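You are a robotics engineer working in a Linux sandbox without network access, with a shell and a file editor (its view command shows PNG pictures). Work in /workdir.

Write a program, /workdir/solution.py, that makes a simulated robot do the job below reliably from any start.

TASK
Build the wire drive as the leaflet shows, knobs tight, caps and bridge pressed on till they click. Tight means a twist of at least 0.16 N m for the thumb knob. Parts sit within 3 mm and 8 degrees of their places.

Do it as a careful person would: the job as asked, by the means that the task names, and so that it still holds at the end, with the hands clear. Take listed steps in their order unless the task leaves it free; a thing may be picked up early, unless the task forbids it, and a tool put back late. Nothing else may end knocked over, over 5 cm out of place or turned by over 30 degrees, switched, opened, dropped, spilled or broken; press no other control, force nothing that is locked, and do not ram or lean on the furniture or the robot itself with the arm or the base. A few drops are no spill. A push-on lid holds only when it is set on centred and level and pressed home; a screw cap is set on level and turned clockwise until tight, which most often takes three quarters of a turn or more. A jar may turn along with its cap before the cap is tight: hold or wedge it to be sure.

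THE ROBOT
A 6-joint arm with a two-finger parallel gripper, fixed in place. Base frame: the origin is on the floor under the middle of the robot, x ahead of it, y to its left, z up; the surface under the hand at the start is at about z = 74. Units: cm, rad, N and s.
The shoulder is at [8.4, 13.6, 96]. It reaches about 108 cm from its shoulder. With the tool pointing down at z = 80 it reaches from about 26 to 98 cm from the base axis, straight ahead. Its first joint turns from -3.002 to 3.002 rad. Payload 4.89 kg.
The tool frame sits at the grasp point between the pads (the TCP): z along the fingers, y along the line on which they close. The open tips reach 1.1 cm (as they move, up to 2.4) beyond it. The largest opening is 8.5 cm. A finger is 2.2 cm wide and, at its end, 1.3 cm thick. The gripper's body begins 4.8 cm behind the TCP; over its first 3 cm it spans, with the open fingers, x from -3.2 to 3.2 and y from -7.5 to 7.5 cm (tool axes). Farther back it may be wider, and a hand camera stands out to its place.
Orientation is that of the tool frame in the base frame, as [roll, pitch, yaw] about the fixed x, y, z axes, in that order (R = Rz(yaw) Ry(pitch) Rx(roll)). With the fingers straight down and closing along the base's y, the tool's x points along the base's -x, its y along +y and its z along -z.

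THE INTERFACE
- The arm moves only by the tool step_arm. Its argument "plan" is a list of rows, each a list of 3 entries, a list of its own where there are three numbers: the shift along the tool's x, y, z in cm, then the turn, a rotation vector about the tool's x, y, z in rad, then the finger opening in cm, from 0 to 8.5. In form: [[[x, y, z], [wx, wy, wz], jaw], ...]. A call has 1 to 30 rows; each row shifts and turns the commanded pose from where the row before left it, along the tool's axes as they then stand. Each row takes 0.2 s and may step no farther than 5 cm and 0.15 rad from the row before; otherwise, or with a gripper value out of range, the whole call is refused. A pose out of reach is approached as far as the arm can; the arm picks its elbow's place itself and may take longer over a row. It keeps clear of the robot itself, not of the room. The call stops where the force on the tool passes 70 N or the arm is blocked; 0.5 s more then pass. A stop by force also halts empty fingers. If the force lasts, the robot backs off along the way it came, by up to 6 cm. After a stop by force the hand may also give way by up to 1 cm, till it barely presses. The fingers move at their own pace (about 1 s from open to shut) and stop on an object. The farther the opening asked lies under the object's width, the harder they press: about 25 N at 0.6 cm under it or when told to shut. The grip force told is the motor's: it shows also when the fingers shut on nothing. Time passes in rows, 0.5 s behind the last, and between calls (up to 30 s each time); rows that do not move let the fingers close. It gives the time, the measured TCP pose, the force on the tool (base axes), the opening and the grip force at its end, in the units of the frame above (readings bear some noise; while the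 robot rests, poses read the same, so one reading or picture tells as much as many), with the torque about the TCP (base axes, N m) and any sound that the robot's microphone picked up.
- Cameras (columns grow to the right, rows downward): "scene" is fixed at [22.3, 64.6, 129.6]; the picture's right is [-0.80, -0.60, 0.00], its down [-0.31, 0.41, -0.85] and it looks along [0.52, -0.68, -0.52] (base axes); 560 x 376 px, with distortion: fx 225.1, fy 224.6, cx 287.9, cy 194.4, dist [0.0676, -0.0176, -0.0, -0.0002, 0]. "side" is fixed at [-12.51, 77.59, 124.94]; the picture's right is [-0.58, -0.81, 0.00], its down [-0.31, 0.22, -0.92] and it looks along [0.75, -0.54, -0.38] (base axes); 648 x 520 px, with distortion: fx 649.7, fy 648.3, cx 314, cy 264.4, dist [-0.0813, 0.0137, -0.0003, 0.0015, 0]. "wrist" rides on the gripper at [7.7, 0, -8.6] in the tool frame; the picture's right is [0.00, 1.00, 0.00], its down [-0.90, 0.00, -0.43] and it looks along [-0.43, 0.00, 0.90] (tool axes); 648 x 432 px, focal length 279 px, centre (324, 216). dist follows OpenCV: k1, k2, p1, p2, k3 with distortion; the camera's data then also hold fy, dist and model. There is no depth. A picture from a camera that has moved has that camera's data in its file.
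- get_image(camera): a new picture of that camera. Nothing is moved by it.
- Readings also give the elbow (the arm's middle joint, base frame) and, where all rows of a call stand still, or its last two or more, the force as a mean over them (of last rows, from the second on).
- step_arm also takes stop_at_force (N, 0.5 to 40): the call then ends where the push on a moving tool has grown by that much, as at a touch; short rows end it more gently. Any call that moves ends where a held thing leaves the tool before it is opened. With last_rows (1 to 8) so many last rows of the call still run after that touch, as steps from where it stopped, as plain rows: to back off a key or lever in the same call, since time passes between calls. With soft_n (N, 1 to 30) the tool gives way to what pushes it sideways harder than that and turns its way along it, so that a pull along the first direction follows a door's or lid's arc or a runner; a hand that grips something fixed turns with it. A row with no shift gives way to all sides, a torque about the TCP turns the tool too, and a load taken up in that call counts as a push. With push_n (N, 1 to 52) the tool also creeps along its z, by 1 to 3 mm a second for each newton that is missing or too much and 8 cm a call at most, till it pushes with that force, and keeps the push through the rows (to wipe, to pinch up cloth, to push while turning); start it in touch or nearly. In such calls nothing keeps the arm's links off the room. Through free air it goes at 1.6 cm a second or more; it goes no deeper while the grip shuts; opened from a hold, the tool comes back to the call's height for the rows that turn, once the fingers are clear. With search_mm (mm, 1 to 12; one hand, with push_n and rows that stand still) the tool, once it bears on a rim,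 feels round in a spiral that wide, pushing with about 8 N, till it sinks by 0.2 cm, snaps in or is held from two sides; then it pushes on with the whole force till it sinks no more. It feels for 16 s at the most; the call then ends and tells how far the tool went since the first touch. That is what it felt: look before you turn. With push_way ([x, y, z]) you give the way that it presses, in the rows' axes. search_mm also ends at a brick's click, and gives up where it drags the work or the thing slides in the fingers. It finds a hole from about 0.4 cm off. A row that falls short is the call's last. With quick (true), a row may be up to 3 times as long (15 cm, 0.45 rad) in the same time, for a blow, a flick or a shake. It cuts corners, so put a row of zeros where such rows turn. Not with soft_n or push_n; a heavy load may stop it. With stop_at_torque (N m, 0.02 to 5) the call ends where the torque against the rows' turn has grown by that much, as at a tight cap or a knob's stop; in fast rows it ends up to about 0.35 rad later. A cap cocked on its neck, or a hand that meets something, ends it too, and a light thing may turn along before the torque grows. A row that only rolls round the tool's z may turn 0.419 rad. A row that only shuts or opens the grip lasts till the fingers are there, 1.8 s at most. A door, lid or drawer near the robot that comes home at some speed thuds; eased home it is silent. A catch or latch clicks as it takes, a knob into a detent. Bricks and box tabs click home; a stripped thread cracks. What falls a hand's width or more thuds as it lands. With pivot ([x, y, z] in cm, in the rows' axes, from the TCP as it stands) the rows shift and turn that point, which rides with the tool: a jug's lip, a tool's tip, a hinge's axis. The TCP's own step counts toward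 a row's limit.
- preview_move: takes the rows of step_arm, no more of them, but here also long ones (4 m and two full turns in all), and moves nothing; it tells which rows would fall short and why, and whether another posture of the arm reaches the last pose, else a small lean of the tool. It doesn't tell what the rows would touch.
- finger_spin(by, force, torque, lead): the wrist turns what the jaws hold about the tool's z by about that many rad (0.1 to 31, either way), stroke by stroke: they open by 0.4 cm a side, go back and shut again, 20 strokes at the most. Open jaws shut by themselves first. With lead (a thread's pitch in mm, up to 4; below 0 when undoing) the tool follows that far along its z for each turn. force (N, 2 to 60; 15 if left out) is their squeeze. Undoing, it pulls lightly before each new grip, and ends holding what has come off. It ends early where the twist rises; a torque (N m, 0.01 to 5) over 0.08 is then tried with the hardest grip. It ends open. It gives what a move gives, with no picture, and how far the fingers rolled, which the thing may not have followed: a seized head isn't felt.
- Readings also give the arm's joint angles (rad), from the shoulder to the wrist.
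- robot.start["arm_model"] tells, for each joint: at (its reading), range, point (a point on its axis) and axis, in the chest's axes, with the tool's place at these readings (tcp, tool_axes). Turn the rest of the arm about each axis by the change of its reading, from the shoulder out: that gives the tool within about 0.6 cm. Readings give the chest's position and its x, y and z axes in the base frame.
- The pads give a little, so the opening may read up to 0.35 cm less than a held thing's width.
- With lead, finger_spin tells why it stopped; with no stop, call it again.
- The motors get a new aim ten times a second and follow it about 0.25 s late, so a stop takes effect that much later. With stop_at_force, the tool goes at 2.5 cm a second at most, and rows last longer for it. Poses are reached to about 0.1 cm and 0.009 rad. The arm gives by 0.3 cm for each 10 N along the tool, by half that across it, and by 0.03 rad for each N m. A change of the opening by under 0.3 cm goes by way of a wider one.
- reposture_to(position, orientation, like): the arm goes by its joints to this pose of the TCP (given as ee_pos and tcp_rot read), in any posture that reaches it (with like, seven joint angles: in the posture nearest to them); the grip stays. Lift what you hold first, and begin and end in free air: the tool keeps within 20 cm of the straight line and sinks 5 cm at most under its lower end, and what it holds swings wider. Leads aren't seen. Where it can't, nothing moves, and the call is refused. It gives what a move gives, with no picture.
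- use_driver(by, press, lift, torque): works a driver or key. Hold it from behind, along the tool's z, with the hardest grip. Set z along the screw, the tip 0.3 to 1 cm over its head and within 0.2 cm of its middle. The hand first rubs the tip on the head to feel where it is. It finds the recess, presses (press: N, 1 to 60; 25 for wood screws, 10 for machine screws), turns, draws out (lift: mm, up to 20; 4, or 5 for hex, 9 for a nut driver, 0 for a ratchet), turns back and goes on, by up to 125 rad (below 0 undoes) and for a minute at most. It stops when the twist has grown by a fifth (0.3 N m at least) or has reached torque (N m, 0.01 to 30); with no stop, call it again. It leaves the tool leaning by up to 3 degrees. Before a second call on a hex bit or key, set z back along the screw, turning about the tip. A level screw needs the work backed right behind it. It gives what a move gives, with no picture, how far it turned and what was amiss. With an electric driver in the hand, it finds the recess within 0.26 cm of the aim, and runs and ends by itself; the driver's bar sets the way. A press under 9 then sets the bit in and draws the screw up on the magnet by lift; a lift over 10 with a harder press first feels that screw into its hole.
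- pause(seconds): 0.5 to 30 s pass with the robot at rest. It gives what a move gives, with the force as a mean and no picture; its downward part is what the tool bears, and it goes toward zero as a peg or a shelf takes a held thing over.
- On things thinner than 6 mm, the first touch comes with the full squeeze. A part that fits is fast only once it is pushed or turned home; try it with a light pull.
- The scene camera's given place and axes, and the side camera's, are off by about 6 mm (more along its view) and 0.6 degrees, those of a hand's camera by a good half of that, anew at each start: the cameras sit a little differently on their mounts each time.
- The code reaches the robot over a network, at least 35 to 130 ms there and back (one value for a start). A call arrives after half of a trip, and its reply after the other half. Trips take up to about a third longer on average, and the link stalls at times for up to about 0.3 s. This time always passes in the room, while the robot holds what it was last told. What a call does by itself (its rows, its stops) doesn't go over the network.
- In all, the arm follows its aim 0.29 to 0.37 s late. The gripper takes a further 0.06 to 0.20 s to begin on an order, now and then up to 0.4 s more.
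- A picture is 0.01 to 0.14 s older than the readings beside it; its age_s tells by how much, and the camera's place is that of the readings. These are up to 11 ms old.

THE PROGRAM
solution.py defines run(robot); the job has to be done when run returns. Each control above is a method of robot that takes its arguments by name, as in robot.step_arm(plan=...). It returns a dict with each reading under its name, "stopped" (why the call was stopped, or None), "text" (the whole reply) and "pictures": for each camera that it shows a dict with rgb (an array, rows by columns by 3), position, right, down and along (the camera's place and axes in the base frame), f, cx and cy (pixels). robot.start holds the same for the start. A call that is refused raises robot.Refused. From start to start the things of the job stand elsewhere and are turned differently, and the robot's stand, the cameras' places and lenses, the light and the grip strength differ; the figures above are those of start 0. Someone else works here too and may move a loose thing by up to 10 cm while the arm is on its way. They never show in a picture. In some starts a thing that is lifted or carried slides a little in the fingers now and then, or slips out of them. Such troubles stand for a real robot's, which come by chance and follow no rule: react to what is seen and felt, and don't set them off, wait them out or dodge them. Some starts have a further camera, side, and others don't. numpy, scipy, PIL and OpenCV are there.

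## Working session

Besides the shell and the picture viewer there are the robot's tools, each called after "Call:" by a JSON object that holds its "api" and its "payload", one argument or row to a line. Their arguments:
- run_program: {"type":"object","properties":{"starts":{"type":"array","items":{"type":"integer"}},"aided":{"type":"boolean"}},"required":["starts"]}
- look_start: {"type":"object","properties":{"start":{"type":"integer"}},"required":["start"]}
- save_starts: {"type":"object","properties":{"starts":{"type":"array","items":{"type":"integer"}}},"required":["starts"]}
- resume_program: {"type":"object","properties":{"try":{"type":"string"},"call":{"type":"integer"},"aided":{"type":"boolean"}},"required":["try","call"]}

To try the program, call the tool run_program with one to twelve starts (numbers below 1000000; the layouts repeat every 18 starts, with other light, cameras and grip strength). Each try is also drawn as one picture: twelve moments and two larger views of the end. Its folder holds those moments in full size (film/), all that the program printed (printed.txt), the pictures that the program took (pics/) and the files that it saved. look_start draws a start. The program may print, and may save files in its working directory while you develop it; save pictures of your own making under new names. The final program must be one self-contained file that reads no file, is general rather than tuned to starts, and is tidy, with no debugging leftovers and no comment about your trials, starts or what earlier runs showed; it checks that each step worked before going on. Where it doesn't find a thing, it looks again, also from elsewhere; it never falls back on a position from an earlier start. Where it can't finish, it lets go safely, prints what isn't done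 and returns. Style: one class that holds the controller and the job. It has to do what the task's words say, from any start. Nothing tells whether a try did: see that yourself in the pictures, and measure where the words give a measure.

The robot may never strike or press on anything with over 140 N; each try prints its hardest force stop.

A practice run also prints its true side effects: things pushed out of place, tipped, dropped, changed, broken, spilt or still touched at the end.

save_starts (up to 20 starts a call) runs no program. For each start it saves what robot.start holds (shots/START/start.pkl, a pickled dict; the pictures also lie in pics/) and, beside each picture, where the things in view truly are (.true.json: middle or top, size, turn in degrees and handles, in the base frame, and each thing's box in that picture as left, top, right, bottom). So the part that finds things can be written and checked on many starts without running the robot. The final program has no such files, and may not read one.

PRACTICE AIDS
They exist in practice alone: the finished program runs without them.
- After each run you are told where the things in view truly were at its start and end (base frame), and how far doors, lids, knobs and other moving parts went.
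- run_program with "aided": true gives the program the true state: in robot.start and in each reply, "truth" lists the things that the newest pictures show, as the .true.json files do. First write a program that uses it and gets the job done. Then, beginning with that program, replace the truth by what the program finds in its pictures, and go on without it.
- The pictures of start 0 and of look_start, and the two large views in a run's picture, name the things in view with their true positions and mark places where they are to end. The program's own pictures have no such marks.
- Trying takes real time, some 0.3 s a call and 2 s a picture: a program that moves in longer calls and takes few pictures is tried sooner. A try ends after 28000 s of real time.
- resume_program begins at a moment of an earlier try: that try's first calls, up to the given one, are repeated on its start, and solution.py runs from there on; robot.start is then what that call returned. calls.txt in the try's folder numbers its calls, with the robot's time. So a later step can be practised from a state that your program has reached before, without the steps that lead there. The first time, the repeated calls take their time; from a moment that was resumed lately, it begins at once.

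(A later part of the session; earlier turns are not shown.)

```bash
cd /workdir/dev; cat p1_geom.py
```

```text
"""Builds the four-roll wire drive in the order of its leaflet.

Everything is found with the hand camera by fitting solid models to the edges in its pictures.
Lengths are in cm and poses are 4 x 4 matrices. The housing's frame has its origin in the middle
pocket, x along the wire, y toward the motor and z up. A part's frame has its origin at the foot
of the hole or block by which it is mounted.
"""
from functools import lru_cache
from itertools import islice, product

import cv2
import numpy as np
from scipy.spatial import ConvexHull, KDTree
from scipy.spatial.transform import Rotation

PI = np.pi


class Record:
    """Named fields."""

    def __init__(self, **fields):
        vars(self).update(fields)


# ---------------------------------------------------------------- poses

def pose(place=(0, 0, 0), turn=(0, 0, 0)):
    """The pose at a place, turned by a rotation vector or by a yaw."""
    out = np.eye(4)
    out[:3, :3] = cv2.Rodrigues(np.array((0, 0, turn) if np.isscalar(turn) else turn, float))[0]
    out[:3, 3] = place
    return out


def inverse(frame):
    out = np.eye(4)
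    out[:3, :3] = frame[:3, :3].T
    out[:3, 3] = -frame[:3, :3].T @ frame[:3, 3]
    return out


def apply(frame, points):
    return np.asarray(points, float) @ frame[:3, :3].T + frame[:3, 3]


def shifted(frame, by):
    out = frame.copy()
    out[:3, 3] += by
    return out


def raised(frame, by):
    return shifted(frame, (0, 0, by))


def backed(hand, by):
    return hand @ pose((0, 0, -by))


def rotvec(frame):
    return Rotation.from_matrix(frame[:3, :3]).as_rotvec()


def yaw_of(frame):
    return np.arctan2(frame[1, 0], frame[0, 0])


def wrap(angle, period=2 * PI):
    return (angle + period / 2) % period - period / 2


def unit(vectors):
    return vectors / np.maximum(np.linalg.norm(vectors, axis=-1, keepdims=True), 1e-9)


DOWN = pose(turn=(0, PI, 0))


def hand_pose(place, yaw, lean=(0, 0)):
    """The tool pointing down, turned by yaw and then leaned about the base's x and y."""
    return pose(place, (lean[0], lean[1], 0)) @ pose(turn=float(yaw)) @ DOWN


def yaw_and_lean(hand):
    across = np.cross((0, 0, -1), hand[:3, 2])
    lean = unit(across) * np.arctan2(np.linalg.norm(across), -hand[2, 2])
    return yaw_of(pose(turn=-lean) @ hand @ DOWN), lean[:2]


# ---------------------------------------------------------------- solid models

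def block(xs, ys, zs):
    return np.array([(x, y, z) for x in xs for y in ys for z in zs], float)


def ring(radius, z, at=(0, 0), sides=32, phase=0.0):
    angles = phase + np.arange(sides) * 2 * PI / sides
    return np.c_[at[0] + radius * np.cos(angles), at[1] + radius * np.sin(angles), np.full(sides, z)]


def post(profile, at=(0, 0), sides=32, phase=0.0):
    """An upright turned solid; profile lists (z, radius)."""
    return np.vstack([ring(radius, z, at, sides, phase) for z, radius in profile])


def rod(profile, height, sides=24, phase=0.0):
    """A turned solid along x; profile lists (x, radius)."""
    return post(profile, (0, height), sides, phase)[:, [2, 0, 1]]


def edge_samples(start, end, spacing):
    count = max(1, round(np.linalg.norm(end - start) / spacing))
    return start + np.outer((np.arange(count) + 0.5) / count, end - start)


def model(solids, holes=(), spacing=0.2):
    """Convex solids and the rims of holes in their tops and bottoms, with points along all of their edges."""
    rows, planes = [], []
    for index, corners in enumerate(solids):
        hull = ConvexHull(corners)
        planes.append(np.unique(hull.equations.round(6), axis=0))
        normals = hull.equations[:, :3]
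        for face, neighbours in enumerate(hull.neighbors):
            for opposite, other in enumerate(neighbours):
                bend = normals[face] @ normals[other]
                if other > face and bend < 0.9999:
                    start, end = corners[np.delete(hull.simplices[face], opposite)]
                    rows += [(*point, *unit(end - start), *normals[face], *normals[other], bend < 0.8, index)
                             for point in edge_samples(start, end, spacing)]
    for index, rim in enumerate(holes, len(solids)):
        out = (0, 0, 1 if rim[0, 2] > 0.1 else -1)
        for start, end in zip(rim, np.roll(rim, 1, axis=0)):
            rows += [(*point, *unit(end - start), *out, *out, True, index)
                     for point in edge_samples(start, end, spacing)]
    rows = np.array(rows, float)
    return Record(solids=solids, holes=holes, planes=planes, corners=np.vstack(solids), points=rows[:, :3],
                  tangents=rows[:, 3:6], normals=rows[:, 6:12].reshape(-1, 2, 3), crease=rows[:, 12] > 0,
                  owner=rows[:, 13].astype(int), bias=np.zeros(len(rows)))


def lying(kind, turn):
    """A part turned in some way, with its middle over the origin and its lowest corner at height zero."""
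    return shifted(turn, (*-apply(turn, kind.middle)[:2], -apply(turn, kind.corners)[:, 2].min()))


def resting_poses(kind):
    """The poses in which a part can lie on a level bench, upright first."""
    faces = ConvexHull(kind.corners).equations
    heights = -(faces[:, :3] @ kind.middle + faces[:, 3])
    feet = kind.middle + heights[:, None] * faces[:, :3]
    stable = ((feet @ faces[:, :3].T + faces[:, 3]).max(1) < 1e-6) & (heights < 2.3)
    downs = [np.array([0.0, 0, -1])]
    for down in faces[stable][np.argsort(heights[stable]), :3]:
        down = np.array([np.hypot(*down[:2]), 0, down[2]]) if kind.symmetry > 2 else down
        if all(down @ other < 0.8 for other in downs):
            downs.append(down)
    return [lying(kind, pose(turn=Rotation.align_vectors([(0, 0, -1)], [down])[0].as_rotvec())) for down in downs]


def pinch(width, axes, *points):
    """Where a part can be held: across one axis, or from all round in the plane of two."""
    basis = np.eye(3)[["xyz".index(axis) for axis in axes]]
    ways = ring(1, 0, sides=24 if len(axes) == 2 else 2)[:, :len(axes)] @ basis
    return [Record(point=np.array(point, float), width=width, axis=way, flat=len(axes) == 1)
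            for point in points for way in ways]


def kind_of_part(name, colour, symmetry, solids, holes, pinches):
    """A part's model. symmetry tells in how many equal steps it may be turned about its z."""
    kind = model(solids, holes)
    kind.name, kind.colour, kind.symmetry, kind.pinches = name, colour, symmetry, pinches
    kind.middle = np.average([corners.mean(0) for corners in solids], 0,
                             [ConvexHull(corners).volume for corners in solids])
    kind.radius = np.linalg.norm(kind.corners - kind.middle, axis=1).max()
    kind.rests = resting_poses(kind)
    return kind


def bore(radius, heights, at=(0, 0), sides=20, phase=0.0):
    return [ring(radius, z, at, sides, phase) for z in heights]


def guide(name, colour, symmetry, half, tubes):
    return kind_of_part(name, colour, symmetry,
                        [block((-half, half), (-0.6, 0.6), (0, 2.6))] + [rod(tube, 1.6) for tube in tubes], [],
                        pinch(1.2, "y", (0, 0, 1.7), (0, 0, 0.9)) + pinch(2.6, "z", (0, 0, 1.3))
                        + pinch(2 * half, "x", *block((0,), (-0.25, 0.25), (0.4, 2.25)))
                        + pinch(0.8, "yz", (half + 1.4, 0, 1.6)))


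def roll(name, symmetry, radius, holes):
    kind = kind_of_part(name, "grey", symmetry, [post([(0, radius), (1.2, radius)], sides=48)], holes,
                        pinch(2 * radius, "xy", (0, 0, 0.6)) + pinch(1.2, "z", (-1.3, 0, 0.6)))
    kind.rests = [rest for rest in kind.rests if rest[2, 2] > -0.5]
    return kind


def red_arm(name, side):
    def prong(inner, outer):
        return np.vstack([block((inner, outer), (0.05, 1.03), (2.23, 3.0)),
                          block((outer, (inner + outer) / 2), (0.05, 1.03), (3.38,))])

    solids = [block((-1.09, 8.49), (-1.69, 1.09), (0, 0.96)),
              post([(0.96, 0.47), (3.03, 0.47), (3.18, 0.32)], (3.2, -0.72), 20),
              block((6.36, 8.24), (0.05, 1.03), (0.96, 2.23)), prong(6.93, 6.36), prong(7.67, 8.24)]
    return kind_of_part(name, "red", 1, [corners * (side, 1, 1) for corners in solids], bore(0.44, (0.96, 0)),
                        pinch(0.98, "xy", (side * 3.2, -0.72, 2.2)) + pinch(1.9, "x", (side * 7.3, 0.54, 2.2))
                        + pinch(2.8, "y", (side * 4.8, -0.3, 0.5), (side * 1.2, -0.3, 0.5))
                        + pinch(1.0, "z", *block((side * 1.4, side * 5.0), (-1.2, 0.6), (0.48,))))


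ROUND = 36
END_TUBES = [(1.2, 0.4), (4.8, 0.4), (5.4, 0.15)], [(-2.2, 0.4), (-1.2, 0.4)], [(-2.8, 0.6), (-2.2, 0.4)]
INLET = guide("inlet guide", "blue", 1, 1.2, END_TUBES)
OUTLET = guide("outlet guide", "yellow", 1, 1.2, END_TUBES)
MIDDLE = guide("middle guide", "grey", 2, 0.8,
               [[(side * 0.8, 0.4), (side * 2.6, 0.4), (side * 3.2, 0.15)] for side in (-1, 1)])
DRIVE_ROLL = roll("drive roll", 6, 1.97, bore(0.83, (1.2, 0), sides=6, phase=PI / 6))
PRESSURE_ROLL = roll("pressure roll", ROUND, 1.98, bore(0.52, (1.2, 0)))
KNOB = kind_of_part("thumb knob", "grey", ROUND, [post([(0, 1.05), (1.0, 1.05)]), post([(1.0, 1.23), (2.04, 1.23)])],
                    bore(0.4, (0,)), pinch(2.48, "xy", (0, 0, 1.5)) + pinch(2.04, "z", (0, 0, 1.02)))
LEFT_ARM = red_arm("left red arm", -1)
RIGHT_ARM = red_arm("right red arm", 1)
BRIDGE = kind_of_part("green bridge", "green", 2, [block((-2.09, 2.09), (-0.79, 0.79), (0, 1.66))],
                      bore(0.44, (0,), (-1.3, 0)) + bore(0.44, (0,), (1.3, 0)),
                      pinch(4.2, "x", (0, 0, 0.83)) + pinch(1.6, "y", *block((-1.6, 0, 1.6), (0,), (0.83,)))
                      + pinch(1.7, "z", *block((-1.6, 0, 1.6), (0,), (0.83,))))
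CAP = kind_of_part("yellow cap", "yellow", ROUND, [post([(0, 0.94), (1.15, 0.94), (1.29, 0.8)])], bore(0.52, (0,)),
                   pinch(1.88, "xy", (0, 0, 0.65)) + pinch(1.3, "z", (0, 0, 0.65)))
TENSIONER = kind_of_part(
    "tensioner", "grey", 1,
    [post([(0, 0.82), (1.39, 0.82)]), rod([(0.75, 0.26), (7.35, 0.26)], 0.89), rod([(7.35, 0.7), (7.5, 0.7)], 0.89),
     rod([(7.5, 0.28), (9.8, 0.28)], 0.89), rod([(9.8, 0.96), (12.38, 0.96)], 0.89, 8, PI / 8)], bore(0.4, (1.39, 0)),
    pinch(1.66, "xy", (0, 0, 0.7)) + pinch(0.55, "yz", (5.5, 0, 0.89)) + pinch(1.8, "y", (11, 0, 0.89))
    + pinch(1.8, "z", (11, 0, 0.89)))
KINDS = [INLET, MIDDLE, OUTLET, DRIVE_ROLL, KNOB, LEFT_ARM, RIGHT_ARM, BRIDGE, PRESSURE_ROLL, CAP, TENSIONER]
FLAT_SIDED = [INLET, MIDDLE, OUTLET, BRIDGE]
SNAPPING = [BRIDGE, CAP]


def pocket(x, half):
    outer = half + 0.25
    return [block((x - outer, x + outer), (side * 0.68, side * 0.91), (0, 0.42)) for side in (-1, 1)] + \
           [block((x + side * half, x + side * outer), (-0.68, 0.68), (0, 0.42)) for side in (-1, 1)]


def housing():
    solids = [block((-13.43, 13.43), (-5.53, 5.88), (-2.55, -0.14))] + pocket(0, 0.86)
    for side in (-1, 1):
        shaft, pivot, anchor = (side * 4.5, -2.11), (side * 1.3, 2.73), (side * 8.6, -3.27)
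        solids += pocket(side * 11.22, 1.28) + [
            post([(0, 1.18), (0.98, 1.18)], shaft),
            post([(0.98, 0.79), (1.95, 0.79), (2.15, 0.6)], shaft, 6, PI / 6),
            post([(2.15, 0.29), (2.88, 0.29), (3.0, 0.19)], shaft, 16),
            post([(0, 0.39), (2.85, 0.39), (3.0, 0.25)], pivot, 20),
            post([(0, 0.74), (1.7, 0.74)], anchor, 24),
            post([(1.7, 0.34), (3.45, 0.34), (3.6, 0.21)], anchor, 20),
            block((side * 6.0, side * 7.2), (3.92, 4.52), (0, 0.48)),
            block((side * 7.4, side * 8.2), (0.43, 0.91), (0, 0.33))]
    return model(solids, spacing=0.25)


HOUSING = housing()
HOUSING_HEIGHT = 3.0
HOUSING_FOOT = model([block((-15.5, 15.5), (-4.6, 4.8), (-3, -2.55)),
                      post([(5.0, 1.4), (12.0, 1.4)], (3.0, -1.5), 16)[:, [0, 2, 1]]], spacing=0.3)
LEAFLET_SLOPE = pose(turn=(PI / 3, 0, 0))
LEAFLET = model([apply(LEAFLET_SLOPE, block((-21, 21), (0, 30), (-0.1, 0)))], spacing=0.8)
LEAFLET_STAND = model([np.vstack([LEAFLET.corners, block((-21, 21), (22,), (0,))])], spacing=0.8)
LEAFLET_STAND.points = np.vstack([LEAFLET_STAND.points,
                                  apply(LEAFLET_SLOPE, block(np.arange(-20, 21), np.arange(1, 30), (0,)))])


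def seats():
    """Where the parts go, in the leaflet's order.

    entry is how high a part stands when it meets its pin or pocket, and depth how high when the hand has done
    lowering it. It is held by its first pinch with the finger tips at a point, closing at a turn from its y.
    """
    def seat(kind, place, yaw, entry, point, turn, depth=0.0):
        width = kind.pinches[0].width
        tool = np.add(point, (0, 0, finger_reach(width)))
        return Record(kind=kind, place=pose(place, float(yaw)), entry=entry, depth=depth, width=width, frame=None,
                      grips=[hand_pose(tool, turn + flip) for flip in (0, PI)])

    sides = (-1, 1)
    return [seat(INLET, (-11.22, -0.06, 0), 0, 0.42, (0, 0, 1.0), 0),
            seat(MIDDLE, (0, -0.06, 0), 0, 0.42, (0, 0, 1.0), 0),
            seat(OUTLET, (11.22, -0.06, 0), PI, 0.42, (0, 0, 1.0), 0),
            *(seat(DRIVE_ROLL, (side * 4.5, -2.11, 1.0), 0, 2.0, (0, 0, 0.35), 0) for side in sides),
            *(seat(KNOB, (side * 4.5, -2.11, 2.2), 0, 0.8, (0, 0, 0.5), PI / 2, 0.6) for side in sides),
            *(seat(kind, (side * 1.3, 2.73, 0), 0, 3.0, (side * 3.2, -0.72, 1.35), PI / 2)
              for side, kind in zip(sides, (LEFT_ARM, RIGHT_ARM))),
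            seat(BRIDGE, (0, 2.73, 1.8), 0, 1.2, (0, 0, 0.4), PI / 2),
            *(seat(PRESSURE_ROLL, (side * 4.5, 2.01, 1.0), 0, 2.2, (0, 0, 0.35), -side * 0.75, 1.1) for side in sides),
            *(seat(CAP, (side * 4.5, 2.01, 2.25), 0, 0.95, (0, 0, 0.4), -side * 0.7) for side in sides),
            *(seat(TENSIONER, (side * 8.6, -3.27, 1.7), PI / 2, 1.9, (0, 0, 0.4), 0) for side in sides)]


# ---------------------------------------------------------------- pictures

CAMERA = np.array([[0, -0.9027, -0.4303, 7.69], [1, 0, 0, 0], [0, -0.4303, 0.9027, -8.56], [0, 0, 0, 1]])


def finger_reach(opening):
    """How far the finger tips stand beyond the TCP."""
    return np.interp(opening, (0, 1.5, 3, 4.5, 6.5, 8.5), (2.42, 2.45, 2.37, 2.2, 1.77, 1.1))


def finger_boxes(opening, margin=0.0):
    """The fingers' pads and knuckles as (x, y, z) ranges in the tool frame."""
    half, tip = opening / 2, finger_reach(opening)
    return [((-x - margin, x + margin), sorted((side * (half + inner), side * (half + outer + margin))),
             (tip - back, tip - front + margin))
            for side in (-1, 1)
            for x, inner, outer, front, back in ((1.1, -margin, 0.75, 0, 3.8), (0.8, 0, 1.3, 0.2, 3.8),
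                                                 (2.0, -0.3, 1.6, 3.7, 7.5), (1.4, 0, 3.0, 4.3, 7.5))]


def hand_boxes(opening):
    """The whole gripper with its camera."""
    half = 5.6 + 0.22 * opening
    return finger_boxes(opening) + [((-3.2, 3.2), (-half, half), (-8, -4.8)), ((-4.5, 4.5), (-7.5, 7.5), (-20, -7.8)),
                                    ((0, 10.5), (-3, 3), (-13, -7))]


@lru_cache(64)
def hand_corners(opening):
    return np.vstack([block(*box) for box in hand_boxes(opening)])


def lowest(hand, opening):
    """The height of the gripper's lowest corner."""
    return (hand_corners(opening) @ hand[2, :3]).min() + hand[2, 3]


def gap_to(boxes, points):
    """The least distance from points to boxes; below zero inside."""
    boxes = np.array(boxes)
    beyond = np.maximum(boxes[:, :, 0] - points[:, None], points[:, None] - boxes[:, :, 1])
    return (np.linalg.norm(beyond.clip(0), axis=2) + beyond.max(2).clip(None, 0)).min(initial=9)


def project(view, points):
    local = apply(inverse(view.camera), points)
    return view.centre + view.focal * local[..., :2] / np.maximum(local[..., 2:], 1e-3)


def on_level(view, pixel, z):
    """The point at a height that a pixel shows."""
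    ray = view.camera[:3, :3] @ np.r_[(pixel - view.centre) / view.focal, 1]
    return view.camera[:3, 3] + ray * (z - view.camera[2, 3]) / min(ray[2], -0.01)


def outline(view, solids, frame, mask, value):
    """Paints the silhouettes of solids into a mask of the picture."""
    for corners in solids:
        pixels = np.clip(project(view, apply(frame, corners)), -2000, 2000).astype(np.float32)
        cv2.fillConvexPoly(mask, (cv2.convexHull(pixels) * 16).astype(np.int32), value, shift=4)
    return mask


def sample(image, pixels, order=cv2.INTER_LINEAR):
    pixels = pixels.astype(np.float32)
    return cv2.remap(image, pixels[..., 0], pixels[..., 1], order)


def hidden(points, eye, planes, skin=0.03):
    """Which points lie behind or inside one of the convex solids."""
    out = np.zeros(len(points), bool)
    for faces in planes:
        at_point = points @ faces[:, :3].T + faces[:, 3] + skin
        rate = faces[:, :3] @ eye + faces[:, 3] + skin - at_point
        cross = -at_point / np.where(np.abs(rate) < 1e-9, 1e-9, rate)
        out |= np.where(rate < 0, cross, 0).max(1).clip(0) < np.where(rate >= 0, cross, 1).min(1).clip(None, 1)
    return out


def edges_in(view, shape, frame, others, span):
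    """The model's edge points that a picture shows, with the edge strength across each of them."""
    eye = apply(inverse(frame), view.camera[:3, 3])
    facing = np.einsum("nkd,nd->nk", shape.normals, eye - shape.points) > 0
    rim = facing[:, 0] != facing[:, 1]
    ids = np.flatnonzero(rim | (shape.crease & facing.any(1)))
    world = apply(frame, shape.points[ids])
    pixels = project(view, world)
    seen = sample(view.free, pixels[None], cv2.INTER_NEAREST)[0] > 0
    seen[seen] = ~hidden(shape.points[ids[seen]], eye, shape.planes)
    for other, where in others:
        around = project(view, apply(where, other.corners))
        if seen.any() and (around.min(0) < pixels.max(0)).all() and (around.max(0) > pixels.min(0)).all():
            back = inverse(where)
            seen[seen] = ~hidden(apply(back, world[seen]), apply(back, view.camera[:3, 3]), other.planes, -0.03)
    along = project(view, world + 0.01 * shape.tangents[ids] @ frame[:3, :3].T) - pixels
    seen &= np.linalg.norm(along, axis=1) * np.linalg.norm(world - view.camera[:3, 3], axis=1) > 0.003 * view.focal
    if seen.sum() < 4:
        return None
    ids, world, pixels, along = ids[seen], world[seen], pixels[seen], unit(along[seen])
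    across = along[:, ::-1] * (-1, 1)
    steps = np.arange(-2 * span - 2, 2 * span + 3) / 2
    line = pixels[:, None] + (shape.bias[ids, None] + steps)[..., None] * across[:, None]
    colours = sum(sample(view.image, line + side * along[:, None], cv2.INTER_CUBIC) for side in (-1, 0, 1)) / 3
    change = np.linalg.norm(colours[:, 3:-1] - colours[:, 1:-3], axis=2)
    level = cv2.blur(colours.max(2), (9, 1))[:, 2:-2]
    slope = np.stack([((project(view, world + 0.01 * axis) - pixels) * across).sum(1) / 0.01 for axis in np.eye(3)], 1)
    return Record(view=view, ids=ids, world=world, pixels=pixels, across=across, slope=slope, rim=rim[ids],
                  change=change, strength=change / (change + 0.1 * level + 4), span=span)


def nearest_edges(edges, width):
    """The offset in pixels from each model point to its likeliest picture edge, and that edge's strength."""
    change = edges.change
    offsets = np.arange(1, change.shape[1] - 1) / 2 - edges.span
    peak = (change[:, 1:-1] >= change[:, :-2]) & (change[:, 1:-1] > change[:, 2:])
    merit = peak * edges.strength[:, 1:-1] ** 2 * np.exp(-0.5 * (offsets / width) ** 2)
    rows, best = np.arange(len(change)), merit.argmax(1)
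    before, top, after = (change[rows, best + k] for k in range(3))
    fine = np.clip((before - after) / np.minimum(2 * (before + after - 2 * top), -1e-6), -0.5, 0.5)
    return offsets[best] + fine / 2, edges.strength[rows, best + 1] * peak[rows, best]


def edge_weights(offset, strength, width):
    return strength ** 2 / (1 + (offset / width) ** 2) ** 2


def leverage(edges, frame):
    """Pixels that each edge point moves for shifts along and turns about a frame's axes."""
    return np.c_[edges.slope @ frame[:3, :3], np.cross(edges.world - frame[:3, 3], edges.slope) @ frame[:3, :3]]


def gather(views, shape, frame, others, span):
    return [edges for edges in (edges_in(view, shape, frame, others, span) for view in views) if edges]


def upright_at(frame, shape):
    return pose(apply(frame, (shape.corners.min(0) + shape.corners.max(0)) / 2))


def nudged(frame, about, step):
    return about @ pose(step[:3], step[3:]) @ inverse(about) @ frame


def sweep(views, shape, frame, ranges, others=(), about=None, count=11):
    """The pose, within ranges of the six freedoms, at which the model lies on the strongest edges."""
    about = upright_at(frame, shape) if about is None else about
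    steps = np.stack(np.meshgrid(*[np.linspace(-size, size, count) if size else [0.0] for size in ranges]), -1)
    steps = steps.reshape(-1, 6)
    merit = np.zeros(len(steps))
    for edges in gather(views, shape, frame, others, 24):
        some = slice(None, None, 1 + len(edges.ids) // 300)
        moves = steps @ leverage(edges, about)[some].T
        blur = max(1.0, 2 * np.abs(moves).max(0).mean() / count)
        strength = cv2.GaussianBlur(edges.strength[some], (0, 1), blur) * np.where(edges.rim[some], 1, 0.5)[:, None]
        columns = np.clip(np.rint(2 * (moves + edges.span)).astype(int), 0, strength.shape[1] - 1)
        merit += strength[np.arange(len(strength)), columns].sum(1)
    return nudged(frame, about, steps[merit.argmax()]) if merit.any() else frame


def refine(views, shape, frame, spread, others=(), about=None, expected=None, widths=(2.0, 1.2, 0.8, 0.6)):
    """Draws the model onto the nearest edges. spread tells how far each freedom may stray from the expected pose."""
    about = upright_at(frame, shape) if about is None else about
    expected = frame if expected is None else expected
    free = np.flatnonzero(spread)
    stiffness = np.diag(1 / np.array(spread, float)[free] ** 2)
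    for width in widths:
        astray = inverse(about) @ frame @ inverse(expected) @ about
        normal, pull = stiffness.copy(), -stiffness @ np.r_[astray[:3, 3], rotvec(astray)][free]
        for edges in gather(views, shape, frame, others, 6):
            offset, strength = nearest_edges(edges, 1.5 * width)
            lever = leverage(edges, about)[:, free]
            weighted = lever.T * edge_weights(offset, strength, width)
            normal += weighted @ lever
            pull += weighted @ offset
        step = np.zeros(6)
        step[free] = np.linalg.solve(normal, pull)
        frame = nudged(frame, about, step)
    return frame


def agreement(views, shape, frame, others=(), owner=None):
    """How well the model's outline and holes lie on picture edges, from 0 to 1."""
    marks = []
    for edges in gather(views, shape, frame, others, 4):
        offset, strength = nearest_edges(edges, 1.5)
        owners = shape.owner[edges.ids]
        counted = edges.rim | (owners >= len(shape.solids)) if owner is None else owners == owner
        marks += list((np.minimum(1, strength / 0.55) ** 2 * np.exp(-0.5 * (offset / 0.9) ** 2))[counted])
    return np.mean(marks) if len(marks) >= 8 else 0.0


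def traced(view, shape, frame):
    """A copy of a model that keeps only the edges which a picture shows, and expects them just as it shows them."""
    edges = edges_in(view, shape, frame, (), 4)
    if edges is None:
        return shape
    offset, strength = nearest_edges(edges, 2.0)
    clear = (strength > 0.3) & (np.abs(offset) < 2.8)
    kept = {name: getattr(shape, name)[edges.ids[clear]] for name in ("points", "tangents", "normals", "crease", "owner")}
    return Record(**{**vars(shape), **kept, "bias": offset[clear]})


def make_view(picture, mount, opening):
    """A hand camera picture with the tool's pose and a mask of what the gripper leaves free."""
    told = np.eye(4)
    told[:3, :3] = Rotation.from_matrix(np.array([picture[k] for k in ("right", "down", "along")]).T).as_matrix()
    told[:3, 3] = picture["position"]
    view = Record(picture=picture, image=picture["rgb"].astype(np.float32), told=told, camera=told @ mount,
                  hand=told @ inverse(CAMERA), opening=opening, focal=picture["f"],
                  centre=np.array([picture["cx"], picture["cy"]]) - 0.5)
    view.free = np.zeros(view.image.shape[:2], np.uint8)
    view.free[4:335, 4:-4] = 1
    margin = 0.06 if np.any(mount != np.eye(4)) else 0.6
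    outline(view, [block(*box) for box in finger_boxes(opening, margin)], view.hand, view.free, 0)
    return view
```

```bash
cd /workdir/dev; cat p2_find.py
```

```text
# ---------------------------------------------------------------- finding things

def ramp(values, low, high):
    return np.clip((values - low) / (high - low), 0, 1)


def tones(image):
    """Brightness, redness and blueness on a log scale."""
    red, green, blue = np.log(cv2.GaussianBlur(image, (0, 0), 0.7) + 8).transpose(2, 0, 1)
    return np.dstack([(red + 2 * green + blue) / 4, red - green, blue - green])


def bench_tone(views):
    pixels = np.vstack([tones(view.image)[view.free > 0][::17] for view in views])
    return np.median(pixels[pixels[:, 2] < np.median(pixels[:, 2])], axis=0)


def contrast(view, bench):
    """The picture's tones less those of the bare bench round about, and where it is light enough for the bench."""
    tone = tones(view.image)
    bare = (np.abs(tone - bench) < (0.9, 0.08, 0.13)).all(2) & (view.free > 0)
    small = cv2.resize(np.dstack([tone, np.ones(bare.shape)]).astype(np.float32) * bare[..., None], None,
                       fx=0.25, fy=0.25, interpolation=cv2.INTER_AREA)
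    small = cv2.GaussianBlur(small, (0, 0), 4) + 0.05 * cv2.GaussianBlur(small, (0, 0), 15)
    ground = (small[..., :3] + 1e-3 * bench) / (small[..., 3:] + 1e-3)
    ground = cv2.resize(ground.astype(np.float32), bare.shape[::-1])
    return tone - ground, tone[..., 0] > bench[0] - 1


def glare(yellow, bright):
    """Those bright patches that are shot through with yellow: brass that mirrors a lamp."""
    both = cv2.morphologyEx(np.minimum(1, yellow + bright), cv2.MORPH_CLOSE, np.ones((5, 5)))
    labels = cv2.connectedComponents((both > 0.4).astype(np.uint8))[1]
    share = np.bincount(labels.ravel(), yellow.ravel()) / np.bincount(labels.ravel())
    return both * (labels > 0) * (share[labels] > 0.1)


def colours(view, bench):
    """For each colour of part, how surely each pixel shows it."""
    tone, lit = contrast(view, bench)
    light, redness, blueness = tone.transpose(2, 0, 1)
    red = ramp(redness, 0.22, 0.45)
    blue = ramp(blueness, 0.3, 0.5) * ramp(-redness, 0.1, 0.2)
    green = ramp(-redness, 0.16, 0.32) * ramp(-blueness, -0.2, 0)
    yellow = ramp(-blueness, 0.12, 0.26) * (1 - red) * (1 - green)
    yellow = np.maximum(yellow, glare(yellow, ramp(light, 0.08, 0.2) * (1 - np.max([red, blue, green], axis=0))))
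    grey = np.maximum(ramp(blueness + 0.15 * ramp(light, 0.1, 1), 0.04, 0.12), ramp(np.abs(light + 0.2), 0.55, 0.95))
    grey *= 1 - np.max([red, blue, green, yellow], axis=0)
    some = np.minimum(1, red + blue + green + yellow + grey)
    return {"red": red, "blue": blue, "green": green, "yellow": yellow, "grey": grey, "any": some,
            "pale": grey * ramp(light, -0.7, -0.3), "bare": (1 - some) * lit}


def frame_points(width, ys):
    """Points round a rectangle."""
    corners = np.array([(-width, ys[0], 0), (width, ys[0], 0), (width, ys[1], 0), (-width, ys[1], 0)], float)
    return np.vstack([edge_samples(a, b, 4) for a, b in zip(corners, np.roll(corners, -1, axis=0))])


def scan(views, colour, inner, outer, xs, ys, z, yaws):
    """The pose of a grid that puts the inner points on a colour and the outer points off it, and how well."""
    places = np.stack(np.meshgrid(xs, ys, [z]), -1).reshape(-1, 1, 3)
    points = np.vstack([inner, outer])
    best = (-1.0, None)
    for yaw in yaws:
        world = places + apply(pose(turn=float(yaw)), points)
        total, count = 0, 0.2
        for view in views:
            pixels = project(view, world)
            seen = sample(view.free, pixels, cv2.INTER_NEAREST)
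            total, count = total + seen * (2 * sample(view.colours[colour], pixels) - 1), count + seen
        votes = total / count
        merit = (votes[:, :len(inner)].mean(1) - votes[:, len(inner):].mean(1)) / 2
        if merit.max() > best[0]:
            best = (merit.max(), pose(places[merit.argmax(), 0], float(yaw)))
    return best


def find_housing(views, bench):
    """The housing's pose to within about half a centimetre, or None."""
    inner, outer = frame_points(12.2, (-4.2, 4.6)), frame_points(17.5, (-8.5, 8.5))
    merit, frame = scan(views, "grey", inner, outer, np.arange(40, 96, 1.5), np.arange(-36, 64, 1.5),
                        bench + HOUSING_HEIGHT - 1, np.arange(-PI, 0, 0.1))
    if merit < 0.5:
        return None
    fits = []
    for turn in (0.0, PI):
        fit = sweep(views, HOUSING, raised(frame, 1) @ pose(turn=turn), (1.8, 1.8, 0, 0, 0, 0.12), count=15)
        fits.append(sweep(views, HOUSING, fit, (0.5, 0.5, 0, 0, 0, 0.03)))

    def motor(fit):
        pixels = [project(view, apply(fit, [(3, y, -1) for y in range(7, 12)]))[None] for view in views]
        return sum((sample(view.colours["grey"] * view.free, at)).sum() for view, at in zip(views, pixels))

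    return max(fits, key=motor)


def find_leaflet(views, bench):
    """The pose of the middle of the leaflet's lower edge, with y pointing away from the reader, or None."""
    inner, outer = frame_points(19.5, (1.2, 14)), frame_points(23, (-2, 40))
    inner, outer = apply(LEAFLET_SLOPE, inner), apply(LEAFLET_SLOPE, outer[outer[:, 1] < 20])
    merit, frame = scan(views, "pale", inner, outer, np.arange(56, 122, 1.5), np.arange(-45, 75, 1.5), bench,
                        np.arange(-PI / 2 - 0.6, -PI / 2 + 0.61, 0.08))
    if merit < 0.35:
        return None
    frame = sweep(views, LEAFLET, frame, (2, 2, 0, 0, 0, 0.08), count=15)
    return refine(views, LEAFLET, frame, (1, 1, 0, 0, 0, 0.1))


def calibrate(views, housing, mount):
    """Fits the housing's pose and the camera's place on its mount to pictures from many sides."""
    for view in views:
        alone = sweep([view], HOUSING, housing, (1.2, 1.2, 0.9, 0, 0, 0), count=15)
        alone = refine([view], HOUSING, alone, (1, 1, 1, 0.02, 0.02, 0.02), widths=(3, 2, 2, 1.2, 0.8))
        view.marks = project(view, apply(alone, HOUSING.points))
    stiffness = np.diag(1 / np.array([1, 1, 1, 0.1] + [0.4] * 3 + [0.01] * 3) ** 2)
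    for width in (30, 6, 3, 1.5, 1, 0.8, 0.6, 0.6):
        normal, pull = stiffness.copy(), -stiffness @ np.r_[np.zeros(4), mount[:3, 3], rotvec(mount)]
        for edges in gather(views, HOUSING, housing, (), 6):
            offset, strength = nearest_edges(edges, 1.5 * width)
            if width > 2:
                offset, strength = ((edges.view.marks[edges.ids] - edges.pixels) * edges.across).sum(1), 1
            lever = np.c_[leverage(edges, housing)[:, (0, 1, 2, 5)], -leverage(edges, edges.view.camera)]
            weighted = lever.T * edge_weights(offset, strength, width)
            normal += weighted @ lever
            pull += weighted @ offset
        step = np.linalg.solve(normal, pull)
        housing, mount = housing @ pose(step[:3], step[3]), mount @ pose(step[4:7], step[7:])
        for view in views:
            view.camera = view.told @ mount
    return housing, mount


def silhouette(view, shape, frame, grown=0):
    mask = outline(view, shape.solids, frame, np.zeros_like(view.free), 1)
    return cv2.dilate(mask, np.ones((2 * grown + 1,) * 2, np.uint8))


def rule_out(views, shape, frame):
    """Takes a known thing out of the search."""
    for view in views:
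        if apply(inverse(view.camera) @ frame, shape.corners)[:, 2].max() > 3:
            view.open &= 1 - silhouette(view, shape, frame, 5 if shape is LEAFLET_STAND else 2)


def overlap(views, kind, frame):
    """How well a part's silhouette matches a patch of its colour, and what share of it is in sight."""
    hits, size, spill, sight = 0, 0, 0, 0
    for view in views:
        corners = project(view, apply(frame, kind.corners))
        if (np.abs(corners - view.centre) > 2 * view.centre).any():
            continue
        inside, own = silhouette(view, kind, frame), view.colours[kind.colour]
        border = silhouette(view, kind, frame, round(0.7 * view.focal / distance_to(view, frame[:3, 3]))) - inside
        whole = inside.sum() / max(0.01, (np.abs(corners - view.centre) < view.centre).all(1).mean())
        inside, border = inside * view.open > 0, border * view.open > 0
        hits += (0.7 * own[inside] + 0.3 * view.colours["any"][inside]).sum()
        size += inside.sum()
        spill += own[border].sum()
        sight = max(sight, inside.sum() / max(whole, 1))
    return hits / max(size + spill, 1), sight


def distance_to(view, point):
    return np.linalg.norm(point - view.camera[:3, 3])


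def middle_of(part):
    return apply(part.frame, part.kind.middle)


def patches(views, bench):
    """Coloured patches of a part's size that no known thing explains, grey and distant ones last."""
    found = []
    for view in views:
        for colour in {kind.colour for kind in KINDS}:
            mask = ((view.colours[colour] > 0.5) & (view.open > 0)).astype(np.uint8)
            _, labels, stats, middles = cv2.connectedComponentsWithStats(mask)
            for label in 1 + np.flatnonzero(stats[1:, 4] > 25):
                spot = on_level(view, middles[label], bench + 0.8)
                depth, distance = apply(inverse(view.camera), spot)[2], distance_to(view, spot)
                area = stats[label, 4] * (depth / view.focal) ** 2 * depth / distance
                if 0.9 < area < 70 and distance < 70:
                    patch = (labels == label).astype(np.uint8)
                    around = (cv2.dilate(patch, np.ones((int(3 * view.focal / distance),) * 2)) - patch) * view.open > 0
                    if around.any() and view.colours["bare"][around].mean() > 0.55:
                        found.append(Record(colour=colour, spot=np.r_[spot[:2], bench], area=area, view=view,
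                                            pixels=np.nonzero(patch), distance=distance))
    return sorted(found, key=lambda patch: (patch.colour == "grey", patch.distance))


def overhead(view, spot, half, grid):
    """A camera in the same place that looks straight down, with a spot of the bench in its middle."""
    flat = Record(camera=pose(view.camera[:3, 3], (PI, 0, 0)), focal=(view.camera[2, 3] - spot[2]) / grid, centre=0)
    flat.centre = half - project(flat, spot)
    return flat


def guesses(views, kind, rest, spot):
    """The poses near a spot in which a part lying a certain way covers most of its colour, with their merits."""
    grid = 0.2 if kind.radius > 3 else 0.12
    half, reach = int((kind.radius + 2) / grid), int(kind.radius / grid) + 4
    steps = np.arange(-half - reach, half + reach + 1) * grid
    ground = spot + np.stack(np.meshgrid(steps, -steps, [0]), -1)[:, :, 0]
    evidence = [sample((view.colours[kind.colour] + view.colours["any"] - 1) * view.open, project(view, ground))
                for view in views]
    flats = [overhead(view, spot, half, grid) for view in views]
    level = abs(rest[2, 2]) > 0.99
    period = 2 * PI / kind.symmetry if level else 2 * PI
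    found = []
    for yaw in np.arange(0, period, min(0.3, 0.6 / kind.radius) if kind.symmetry <= 2 or not level else 7):
        frame = pose(spot, float(yaw)) @ rest
        merit = sum(cv2.matchTemplate(seen.astype(np.float32), outline(
            flat, kind.solids, frame, np.zeros((2 * half + 1,) * 2, np.float32), 1), cv2.TM_CCORR)
                    for flat, seen in zip(flats, evidence))
        _, best, _, (column, row) = cv2.minMaxLoc(merit)
        found.append((best * grid ** 2, yaw, shifted(frame, ((column - reach) * grid, (reach - row) * grid, 0))))
    found.sort(key=lambda guess: -guess[0])
    turned = [guess for guess in found if abs(wrap(guess[1] - found[0][1], period)) > 1.2]
    return [(merit, kind, frame) for merit, _, frame in found[:1] + turned[:1]]


def settle(views, kind, frame, others, play=0.3):
    """Fits a part that lies on the bench to the edges near its supposed pose."""
    turns = kind.symmetry <= 2 or abs(frame[2, 2]) < 0.99
    spread = (1, 1, 0, 0, 0, 0.1 * turns)
    frame = sweep(views, kind, frame, (play, play, 0, 0, 0, turns * play / kind.radius), others, count=9)
    frame = refine(views, kind, frame, spread, others)
    if kind is TENSIONER:
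        frame = max((refine(views, kind, frame @ pose((x, 0, 0)), spread, others) for x in (-1, -0.5, 0, 0.5, 1)),
                    key=lambda fit: agreement(views, kind, fit, others))
    if kind is DRIVE_ROLL and not turns:
        frame = max((frame @ pose(turn=turn) for turn in np.linspace(-PI / 6, PI / 6, 10, endpoint=False)),
                    key=lambda fit: agreement(views, kind, fit, others, len(kind.solids)))
        frame = refine(views, kind, frame, (1, 1, 0, 0, 0, 0.1), others)
    return frame


def showing(views, point, count=3):
    """The pictures that show a point from nearest and most steeply."""
    views = [view for view in views if sample(view.free, project(view, point)[None, None], cv2.INTER_NEAREST)[0, 0]]
    return sorted(views, key=lambda view: distance_to(view, point) ** 3 / (view.camera[2, 3] - point[2]) ** 2)[:count]


def likeness(views, kind, frame, others):
    """A mark for a supposed part: its colour, its outline and the holes that it should show."""
    match, sight = overlap(views, kind, frame)
    if match < 0.45 or sight < 0.6:
        return 0.0
    holes = [agreement(views, kind, frame, others, len(kind.solids) + index) for index in range(len(kind.holes))]
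    return match + agreement(views, kind, frame, others) + 0.05 * (frame[2, 2] > 0.99) \
        + 0.4 * max(0, max(holes, default=0) - 0.4)


def identify(views, patch, kinds, upset, others):
    """The part that best explains a patch, or None. Parts of the upset kinds may lie any way up."""
    views = showing(views, patch.spot + (0, 0, 0.8)) or [patch.view]
    found = [guess for kind in kinds if kind.colour == patch.colour
             for rest in kind.rests[:None if kind in upset else 1] for guess in guesses(views, kind, rest, patch.spot)]
    found = sorted((guess for guess in found if silhouette(patch.view, *guess[1:], 2)[patch.pixels].mean() > 0.3),
                   key=lambda guess: -guess[0])
    parts = []
    for merit, kind, frame in found[:12]:
        if merit > 0 and merit > 0.55 * found[0][0]:
            frame = settle(views, kind, frame, others)
            parts.append(Record(kind=kind, frame=frame, mark=likeness(views, kind, frame, others),
                                distance=distance_to(views[0], patch.spot), examined=False))
    return max((part for part in parts if part.mark > 1.25), key=lambda part: part.mark, default=None)


def find_parts(views, bench, kinds, upset, others):
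    """The parts that the pictures show where they are still open to the search."""
    parts, tried = [], []
    for patch in patches(views, bench):
        if patch.view.open[patch.pixels].mean() < 0.5 or any(
                patch.colour == other.colour and np.linalg.norm(patch.spot - other.spot) < 1 for other in tried):
            continue
        tried.append(patch)
        part = identify(views, patch, kinds, upset, others)
        if part:
            parts.append(part)
            rule_out(views, part.kind, part.frame)
    return parts
```

```bash
cd /workdir/dev; cat p3_motion.py p4_look.py
```

```text
CRUISE = 9.0
CLOSE = 28.0
STAND_OFF = 6.0
KNOB_TWIST = 0.22
ALL_ROUND = (-2.1, 0, 2.1)


class Trouble(Exception):
    """A step that did not work out."""


class WireDriveBuilder:
    """The arm's controller and the job."""

    def __init__(self, robot):
        self.robot = robot
        self.clicked = False
        self.read(robot.start)
        self.aim = self.hand.copy()
        self.jaw = 8.5
        self.mount = np.eye(4)
        self.bench = 74.0
        self.measure_arm(robot.start)
        self.tone = None
        self.housing = None
        self.leaflet = None
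        self.seats = seats()
        self.ground = None
        self.loose = []
        self.mounted = []
        self.upset = []
        self.held = None
        self.lost_at = None
        self.searches = 0

    # ------------------------------------------------------------ the arm

    def measure_arm(self, start):
        """Takes the link lengths from the arm's model."""
        arm = start["arm_model"]
        points, across = np.array(arm["point"]), np.array(arm["axis"][1])
        along_tool = np.array(arm["axis"][6])
        wrist = points[6] + along_tool * ((points[5] - points[6]) @ along_tool)

        def link(a, b):
            return np.linalg.norm(b - a - across * ((b - a) @ across))

        self.arm = Record(base=points[0] + start["chest position"], offset=(wrist - points[0]) @ across,
                          plane=(points[4] - points[0]) @ across, upper=link(points[1], points[3]),
                          fore=link(points[3], points[4]), wrist=link(points[4], wrist),
                          hand=np.linalg.norm(arm["tcp"] - wrist))

    def posture(self, hand):
        """The arm's first and last joint, its spare reach and the places of its wrist for a pose of the tool."""
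        arm, along = self.arm, hand[:3, 2]
        wrist = hand[:3, 3] - arm.hand * along
        x, y, _ = wrist - arm.base
        swing = np.arctan2(y, x) - np.arcsin(min(1, arm.offset / np.hypot(x, y)))
        across = np.array([-np.sin(swing), np.cos(swing), 0])
        ahead = unit(np.cross(along, across))
        knee = wrist - arm.wrist * ahead
        stretch = np.linalg.norm(knee - arm.offset * across - arm.base)
        roll = np.arctan2(np.cross(-ahead, hand[:3, 0]) @ along, -ahead @ hand[:3, 0])
        return Record(swing=swing, roll=roll, spare=min(arm.upper + arm.fore - stretch, stretch - 14),
                      joints=np.array([wrist - 9 * -along, wrist, knee, knee - (arm.offset - arm.plane) * across]))

    def reachable(self, hand, spare=1.0):
        posture = self.posture(hand)
        return posture.spare > spare and abs(posture.roll) < 2.85

    def read(self, reply):
        self.reply = reply
        self.hand = pose(reply["ee_pos"], Rotation.from_euler("xyz", reply["tcp_rot"]).as_rotvec())
        self.opening = reply["width"]
        self.clicked |= "snap" in reply["text"]
        return reply

    def send(self, rows, **options):
        """Runs rows and keeps track of the commanded pose, which the arm only approaches."""
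        for first in range(0, len(rows), 30):
            self.read(self.robot.step_arm(plan=rows[first:first + 30], **options))
            if self.reply["stopped"]:
                break
        for shift, turn, _ in rows:
            self.aim = self.aim @ pose(shift, turn)
        astray = rotvec(self.hand @ inverse(self.aim))
        self.aim = pose(turn=astray * (0.3 if np.linalg.norm(astray) < 0.009 else 1)) @ self.aim
        self.aim[:3, 3] = self.hand[:3, 3]
        if self.held and (self.opening < self.held.width - 0.45 or "left the tool" in (self.reply["stopped"] or "")):
            self.lose(self.held.kind, self.hand[:3, 3], "slipped out of the fingers")
        return self.reply

    def lose(self, kind, place, what):
        """Notes that a part now lies somewhere near a place, any way up."""
        self.held, self.lost_at = None, place
        self.upset.append(kind)
        raise Trouble(f"the {kind.name} {what}")

    def coordinates(self, hand):
        """Place, yaw and lean, with the yaw unwound to suit the last joint's range."""
        yaw, lean = yaw_and_lean(hand)
        posture = self.posture(hand)
        near = posture.swing - posture.roll
        return np.r_[hand[:3, 3], near + wrap(yaw - near), lean]

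    def rows_through(self, goals, stride):
        rows, last, here = [], self.aim, self.coordinates(self.aim)
        for goal in goals:
            there = self.coordinates(goal)
            way = there - here
            count = int(max(np.linalg.norm(way[:3]) / stride, (abs(way[3]) + np.linalg.norm(way[4:])) / 0.14)) + 1
            for step in range(1, count + 1):
                point = here + way * step / count
                hand = hand_pose(point[:3], point[3], point[4:])
                change = inverse(last) @ hand
                rows.append([change[:3, 3].tolist(), rotvec(change).tolist(), self.jaw])
                last = hand
            here = there
        return rows

    def still(self, count):
        return [[[0, 0, 0], [0, 0, 0], self.jaw]] * count

    def move(self, *goals, jaw=None, stride=4.8, rest=0, **options):
        if jaw is not None:
            self.jaw = float(np.clip(jaw, 0, 8.5))
        return self.send(self.rows_through(goals, stride) + self.still(rest), **options)

    def servo(self, goal, tolerance, tries=5):
        """Corrects the pose until it is within a tolerance sideways."""
        for _ in range(tries):
            off = inverse(goal) @ self.hand
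            if np.hypot(*off[:2, 3]) < tolerance and abs(off[2, 3]) < 0.12 and np.linalg.norm(rotvec(off)) < 0.007:
                break
            self.move(goal, stop_at_force=12)

    def picture(self):
        return make_view(self.robot.get_image(camera="wrist")["pictures"]["wrist"], self.mount, self.opening)

    def viewpoint(self, target, distance, yaw, lean=(0, 0), aside=0.0):
        """The pose of the tool that shows a target above the fingers, or aside of that and so at a slant."""
        hand = hand_pose((0, 0, 0), yaw, lean)
        return shifted(hand, np.array(target) - apply(hand @ CAMERA, distance * unit(np.array([aside, -0.24, 1]))))

    def survey_poses(self, turn):
        """Poses in three arcs round the shoulder from which the camera sees all that is within reach."""
        poses = []
        for radius, lean, bearings in ((46, -0.25, (-0.4, 0.25, 0.9)), (60, 0.0, (0.95, 0.5, 0.05, -0.4)),
                                       (76, 0.2, (-0.45, -0.1, 0.25, 0.6, 0.9))):
            for bearing in np.add(bearings, turn):
                out = np.array([np.cos(bearing), np.sin(bearing)])
                place = np.r_[self.arm.base[:2] + radius * out, self.bench + 33]
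                poses.append(hand_pose(place, bearing, lean * out[::-1] * (1, -1)))
        return poses

    # ------------------------------------------------------------ keeping clear

    def fixtures(self):
        """The shapes and poses of the housing, the leaflet and the parts that are mounted."""
        things = [(HOUSING, self.housing), (HOUSING_FOOT, self.housing), (LEAFLET_STAND, self.leaflet)]
        return [thing for thing in things if thing[1] is not None] + [(seat.kind, seat.frame) for seat in self.mounted]

    def obstacles(self, without=None):
        things = self.fixtures() + [(part.kind, part.frame) for part in self.loose if part is not without]
        return np.vstack([apply(frame, shape.points) for shape, frame in things])

    def clearance(self, hand, opening, points):
        """The least gap between points and the gripper, or between points or the bench and the wrist."""
        local, joints = apply(inverse(hand), points), self.posture(hand).joints
        near = (np.abs(local[:, :2]) < 13).all(1) & (local[:, 2] < 5)
        high = points[points[:, 2] > joints[:, 2].min() - 10]
        wrist = np.linalg.norm(high[:, None] - joints, axis=2).min(initial=joints[:, 2].min() - self.bench) - 7
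        return min(wrist, gap_to(hand_boxes(opening), local[near]))

    def over(self, hand):
        """A pose at travelling height, above another as nearly as the arm can."""
        low = lowest(hand, self.jaw)
        if self.held:
            low = min(low, apply(hand @ self.held.frame, self.held.kind.corners)[:, 2].min())
        hand = raised(hand, max(0, self.bench + CRUISE - low))
        inward = unit((self.arm.base - hand[:3, 3]) * (1, 1, 0))
        return next((shifted(hand, inward * by) for by in np.arange(0, 15, 0.5)
                     if self.posture(shifted(hand, inward * by)).spare > 0.3), hand)

    def path_gap(self, way):
        """The least gap between the leaflet and the hand, with what it holds, along a way."""
        points, gaps = apply(self.leaflet, LEAFLET_STAND.points), []
        for start, end in zip(map(self.coordinates, way), map(self.coordinates, way[1:])):
            count = 2 + int(np.linalg.norm((end - start) * (1, 1, 1, 10, 20, 20)) / 3)
            for point in np.linspace(start, end, count):
                hand = hand_pose(point[:3], point[3], point[4:])
                gaps.append(self.clearance(hand, self.jaw, points))
                if self.held:
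                    corners = apply(self.held.frame, self.held.kind.corners)
                    gaps.append(gap_to([np.c_[corners.min(0), corners.max(0)]], apply(inverse(hand), points)))
        return min(gaps)

    def travel(self, goal, jaw=None):
        """Goes up, across and down to a pose, passing in front of the leaflet."""
        if jaw is not None:
            self.jaw = jaw
        start, end = self.over(self.aim), self.over(goal)
        way = [start, end]
        if self.leaflet is not None:
            enough = min(3, self.path_gap([start, start]) - 0.3, self.path_gap([end, end]) - 0.3)
            for lane in np.arange(max(start[0, 3], end[0, 3]), 45, -4):
                if self.path_gap(way) >= enough:
                    break
                way = [start, *(shifted(hand, (min(0, lane - hand[0, 3]), 0, 0)) for hand in (start, end)), end]
        return self.move(*way, goal, stride=2.4 if self.held else 4.8, rest=1)

    # ------------------------------------------------------------ looking

    def look_from(self, hands):
        views = []
        for hand in hands:
            self.travel(hand, jaw=0)
            views.append(self.picture())
        return views

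    def survey(self):
        """Finds the housing and the leaflet, calibrates the camera on the housing and lists the parts."""
        views = []
        self.move(raised(self.aim, max(0, self.bench + 33 - self.aim[2, 3])), jaw=0)
        for turn in (0.0, 0.2, -0.2):
            views += self.look_from(self.survey_poses(turn))
            self.tone = bench_tone(views)
            for view in views:
                view.colours = colours(view, self.tone)
            self.housing, self.leaflet = find_housing(views, self.bench), find_leaflet(views, self.bench)
            if self.housing is not None and self.leaflet is not None:
                break
        if self.housing is None:
            raise Trouble("the housing was not found")
        views += self.measure_housing()
        views = [make_view(view.picture, self.mount, view.opening) for view in views]
        if self.leaflet is not None:
            self.leaflet = refine(views, LEAFLET, self.leaflet, (1, 1, 0, 0, 0, 0.1), widths=(3, 2, 1.2, 0.8))
        for seat in self.seats:
            seat.frame = self.housing @ seat.place
        self.study(views)
        self.ground = ConvexHull(self.obstacles()[:, :2]).equations

    def measure_housing(self):
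        hands = [self.viewpoint(apply(self.housing, (x, 0, 0)), distance, yaw_of(self.housing) + PI / 2 + yaw, lean)
                 for x, distance, yaw, lean in ((0, 32, 0, (0, 0)), (-6, 19, -1.4, (0, 0)), (0, 26, -2.4, (0, 0)),
                                                (4, 22, -0.7, (0, -0.3)), (-5, 21, 0, (0.35, 0)),
                                                (5, 21, 0.4, (-0.35, 0)), (6, 19, 1.6, (0, 0)), (0, 24, 2.6, (0, 0)))]
        views = self.look_from(hand for hand in hands
                               if self.reachable(hand) and self.clearance(hand, 0, self.obstacles()) > 2.5)
        self.housing, self.mount = calibrate(views, self.housing, self.mount)
        if agreement(views, HOUSING, self.housing) < 0.35:
            raise Trouble("the housing could not be measured")
        self.bench = self.housing[2, 3] - HOUSING_HEIGHT
        return views

    def study(self, views):
        """Brings the list of loose parts up to date with new pictures."""
        fixtures = self.fixtures()
        for view in views:
            view.colours, view.open = colours(view, self.tone), view.free.copy()
        for shape, frame in fixtures:
            rule_out(views, shape, frame)
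        doubtful = []
        for part in self.loose:
            near = showing(views, middle_of(part))
            match, sight = overlap(near, part.kind, part.frame)
            closer = near and distance_to(near[0], middle_of(part)) < min(CLOSE, 0.75 * part.distance)
            if sight > 0.7 and (match < 0.65 or closer) and not part.examined:
                doubtful.append((part, near))
            else:
                rule_out(views, part.kind, part.frame)
        kinds = [kind for kind in KINDS if any(seat.kind is kind for seat in self.open_seats())]
        found = find_parts(views, self.bench, kinds, self.upset, fixtures)
        for part, near in doubtful:
            if any(np.linalg.norm(middle_of(new) - middle_of(part)) < 2.5 for new in found):
                self.forget(part)
            else:
                self.remeasure(part, near)
        self.loose += found

    def remeasure(self, part, views):
        """Fits a known part to the edges in new pictures, or forgets it if it is no longer there."""
        frame = settle(views, part.kind, part.frame, self.fixtures(), 0.5)
        distance = distance_to(views[0], middle_of(part))
        if agreement(views, part.kind, frame, self.fixtures()) < 0.55:
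            self.forget(part)
        elif distance < max(CLOSE, part.distance):
            part.frame, part.distance = frame, distance

    def forget(self, part):
        self.loose = [other for other in self.loose if other is not part]

    def open_seats(self):
        return [seat for seat in self.seats if seat not in self.mounted]

    def look_at(self, spot, distance, bearings):
        """Pictures of a spot at a slant, from those bearings that the arm can take, counted from its own."""
        out, points, hands = unit((spot - self.arm.base)[:2]), self.obstacles(), []
        for bearing in np.arctan2(out[1], out[0]) + np.array(bearings):
            tries = (self.viewpoint(spot, distance + back, bearing, lean * out[::-1] * (1, -1), aside)
                     for lean, aside, back in product((0, 0.25, 0.5, -0.3), (0.55, -0.55), (0, 5)))
            hands += islice((hand for hand in tries if self.reachable(hand) and self.clearance(hand, 0, points) > 2), 1)
        return self.look_from(hands)

    def examine(self, part):
        """Looks at a part from three sides, to tell whether it is one and which way up it lies."""
        spot = middle_of(part)
        views = self.look_at(spot, 21, ALL_ROUND)
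        self.forget(part)
        self.study(views)
        for other in self.loose:
            other.examined |= np.linalg.norm(middle_of(other) - spot) < 3

    def missing(self, kind):
        return sum(part.kind is kind for part in self.loose) < sum(seat.kind is kind for seat in self.open_seats())

    def search_views(self, kind):
        """Pictures from round the place where a part was lost, and then of the whole bench from ever new places."""
        if self.lost_at is not None:
            spot, self.lost_at = np.r_[self.lost_at[:2], self.bench], None
            yield self.look_at(spot, 30, ALL_ROUND)
            yield self.look_at(spot, 42, (-1, 1))
        self.upset.append(kind)
        self.searches += 1
        yield self.look_from(self.survey_poses(wrap(0.17 * self.searches, 0.45)))
        yield self.look_at(self.housing[:3, 3], 30, (-2.4, -0.8, 0.8, 2.4))

    def search(self, kind):
        for views in self.search_views(kind):
            known = list(self.loose)
            self.study(views)
            for part in sorted(self.loose, key=lambda part: -part.mark):
                if part.kind is kind and part in self.loose and part not in known:
                    self.examine(part)
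                    if not self.missing(kind):
                        break
            if not self.missing(kind):
                return
        raise Trouble(f"the {kind.name} was not found")
```

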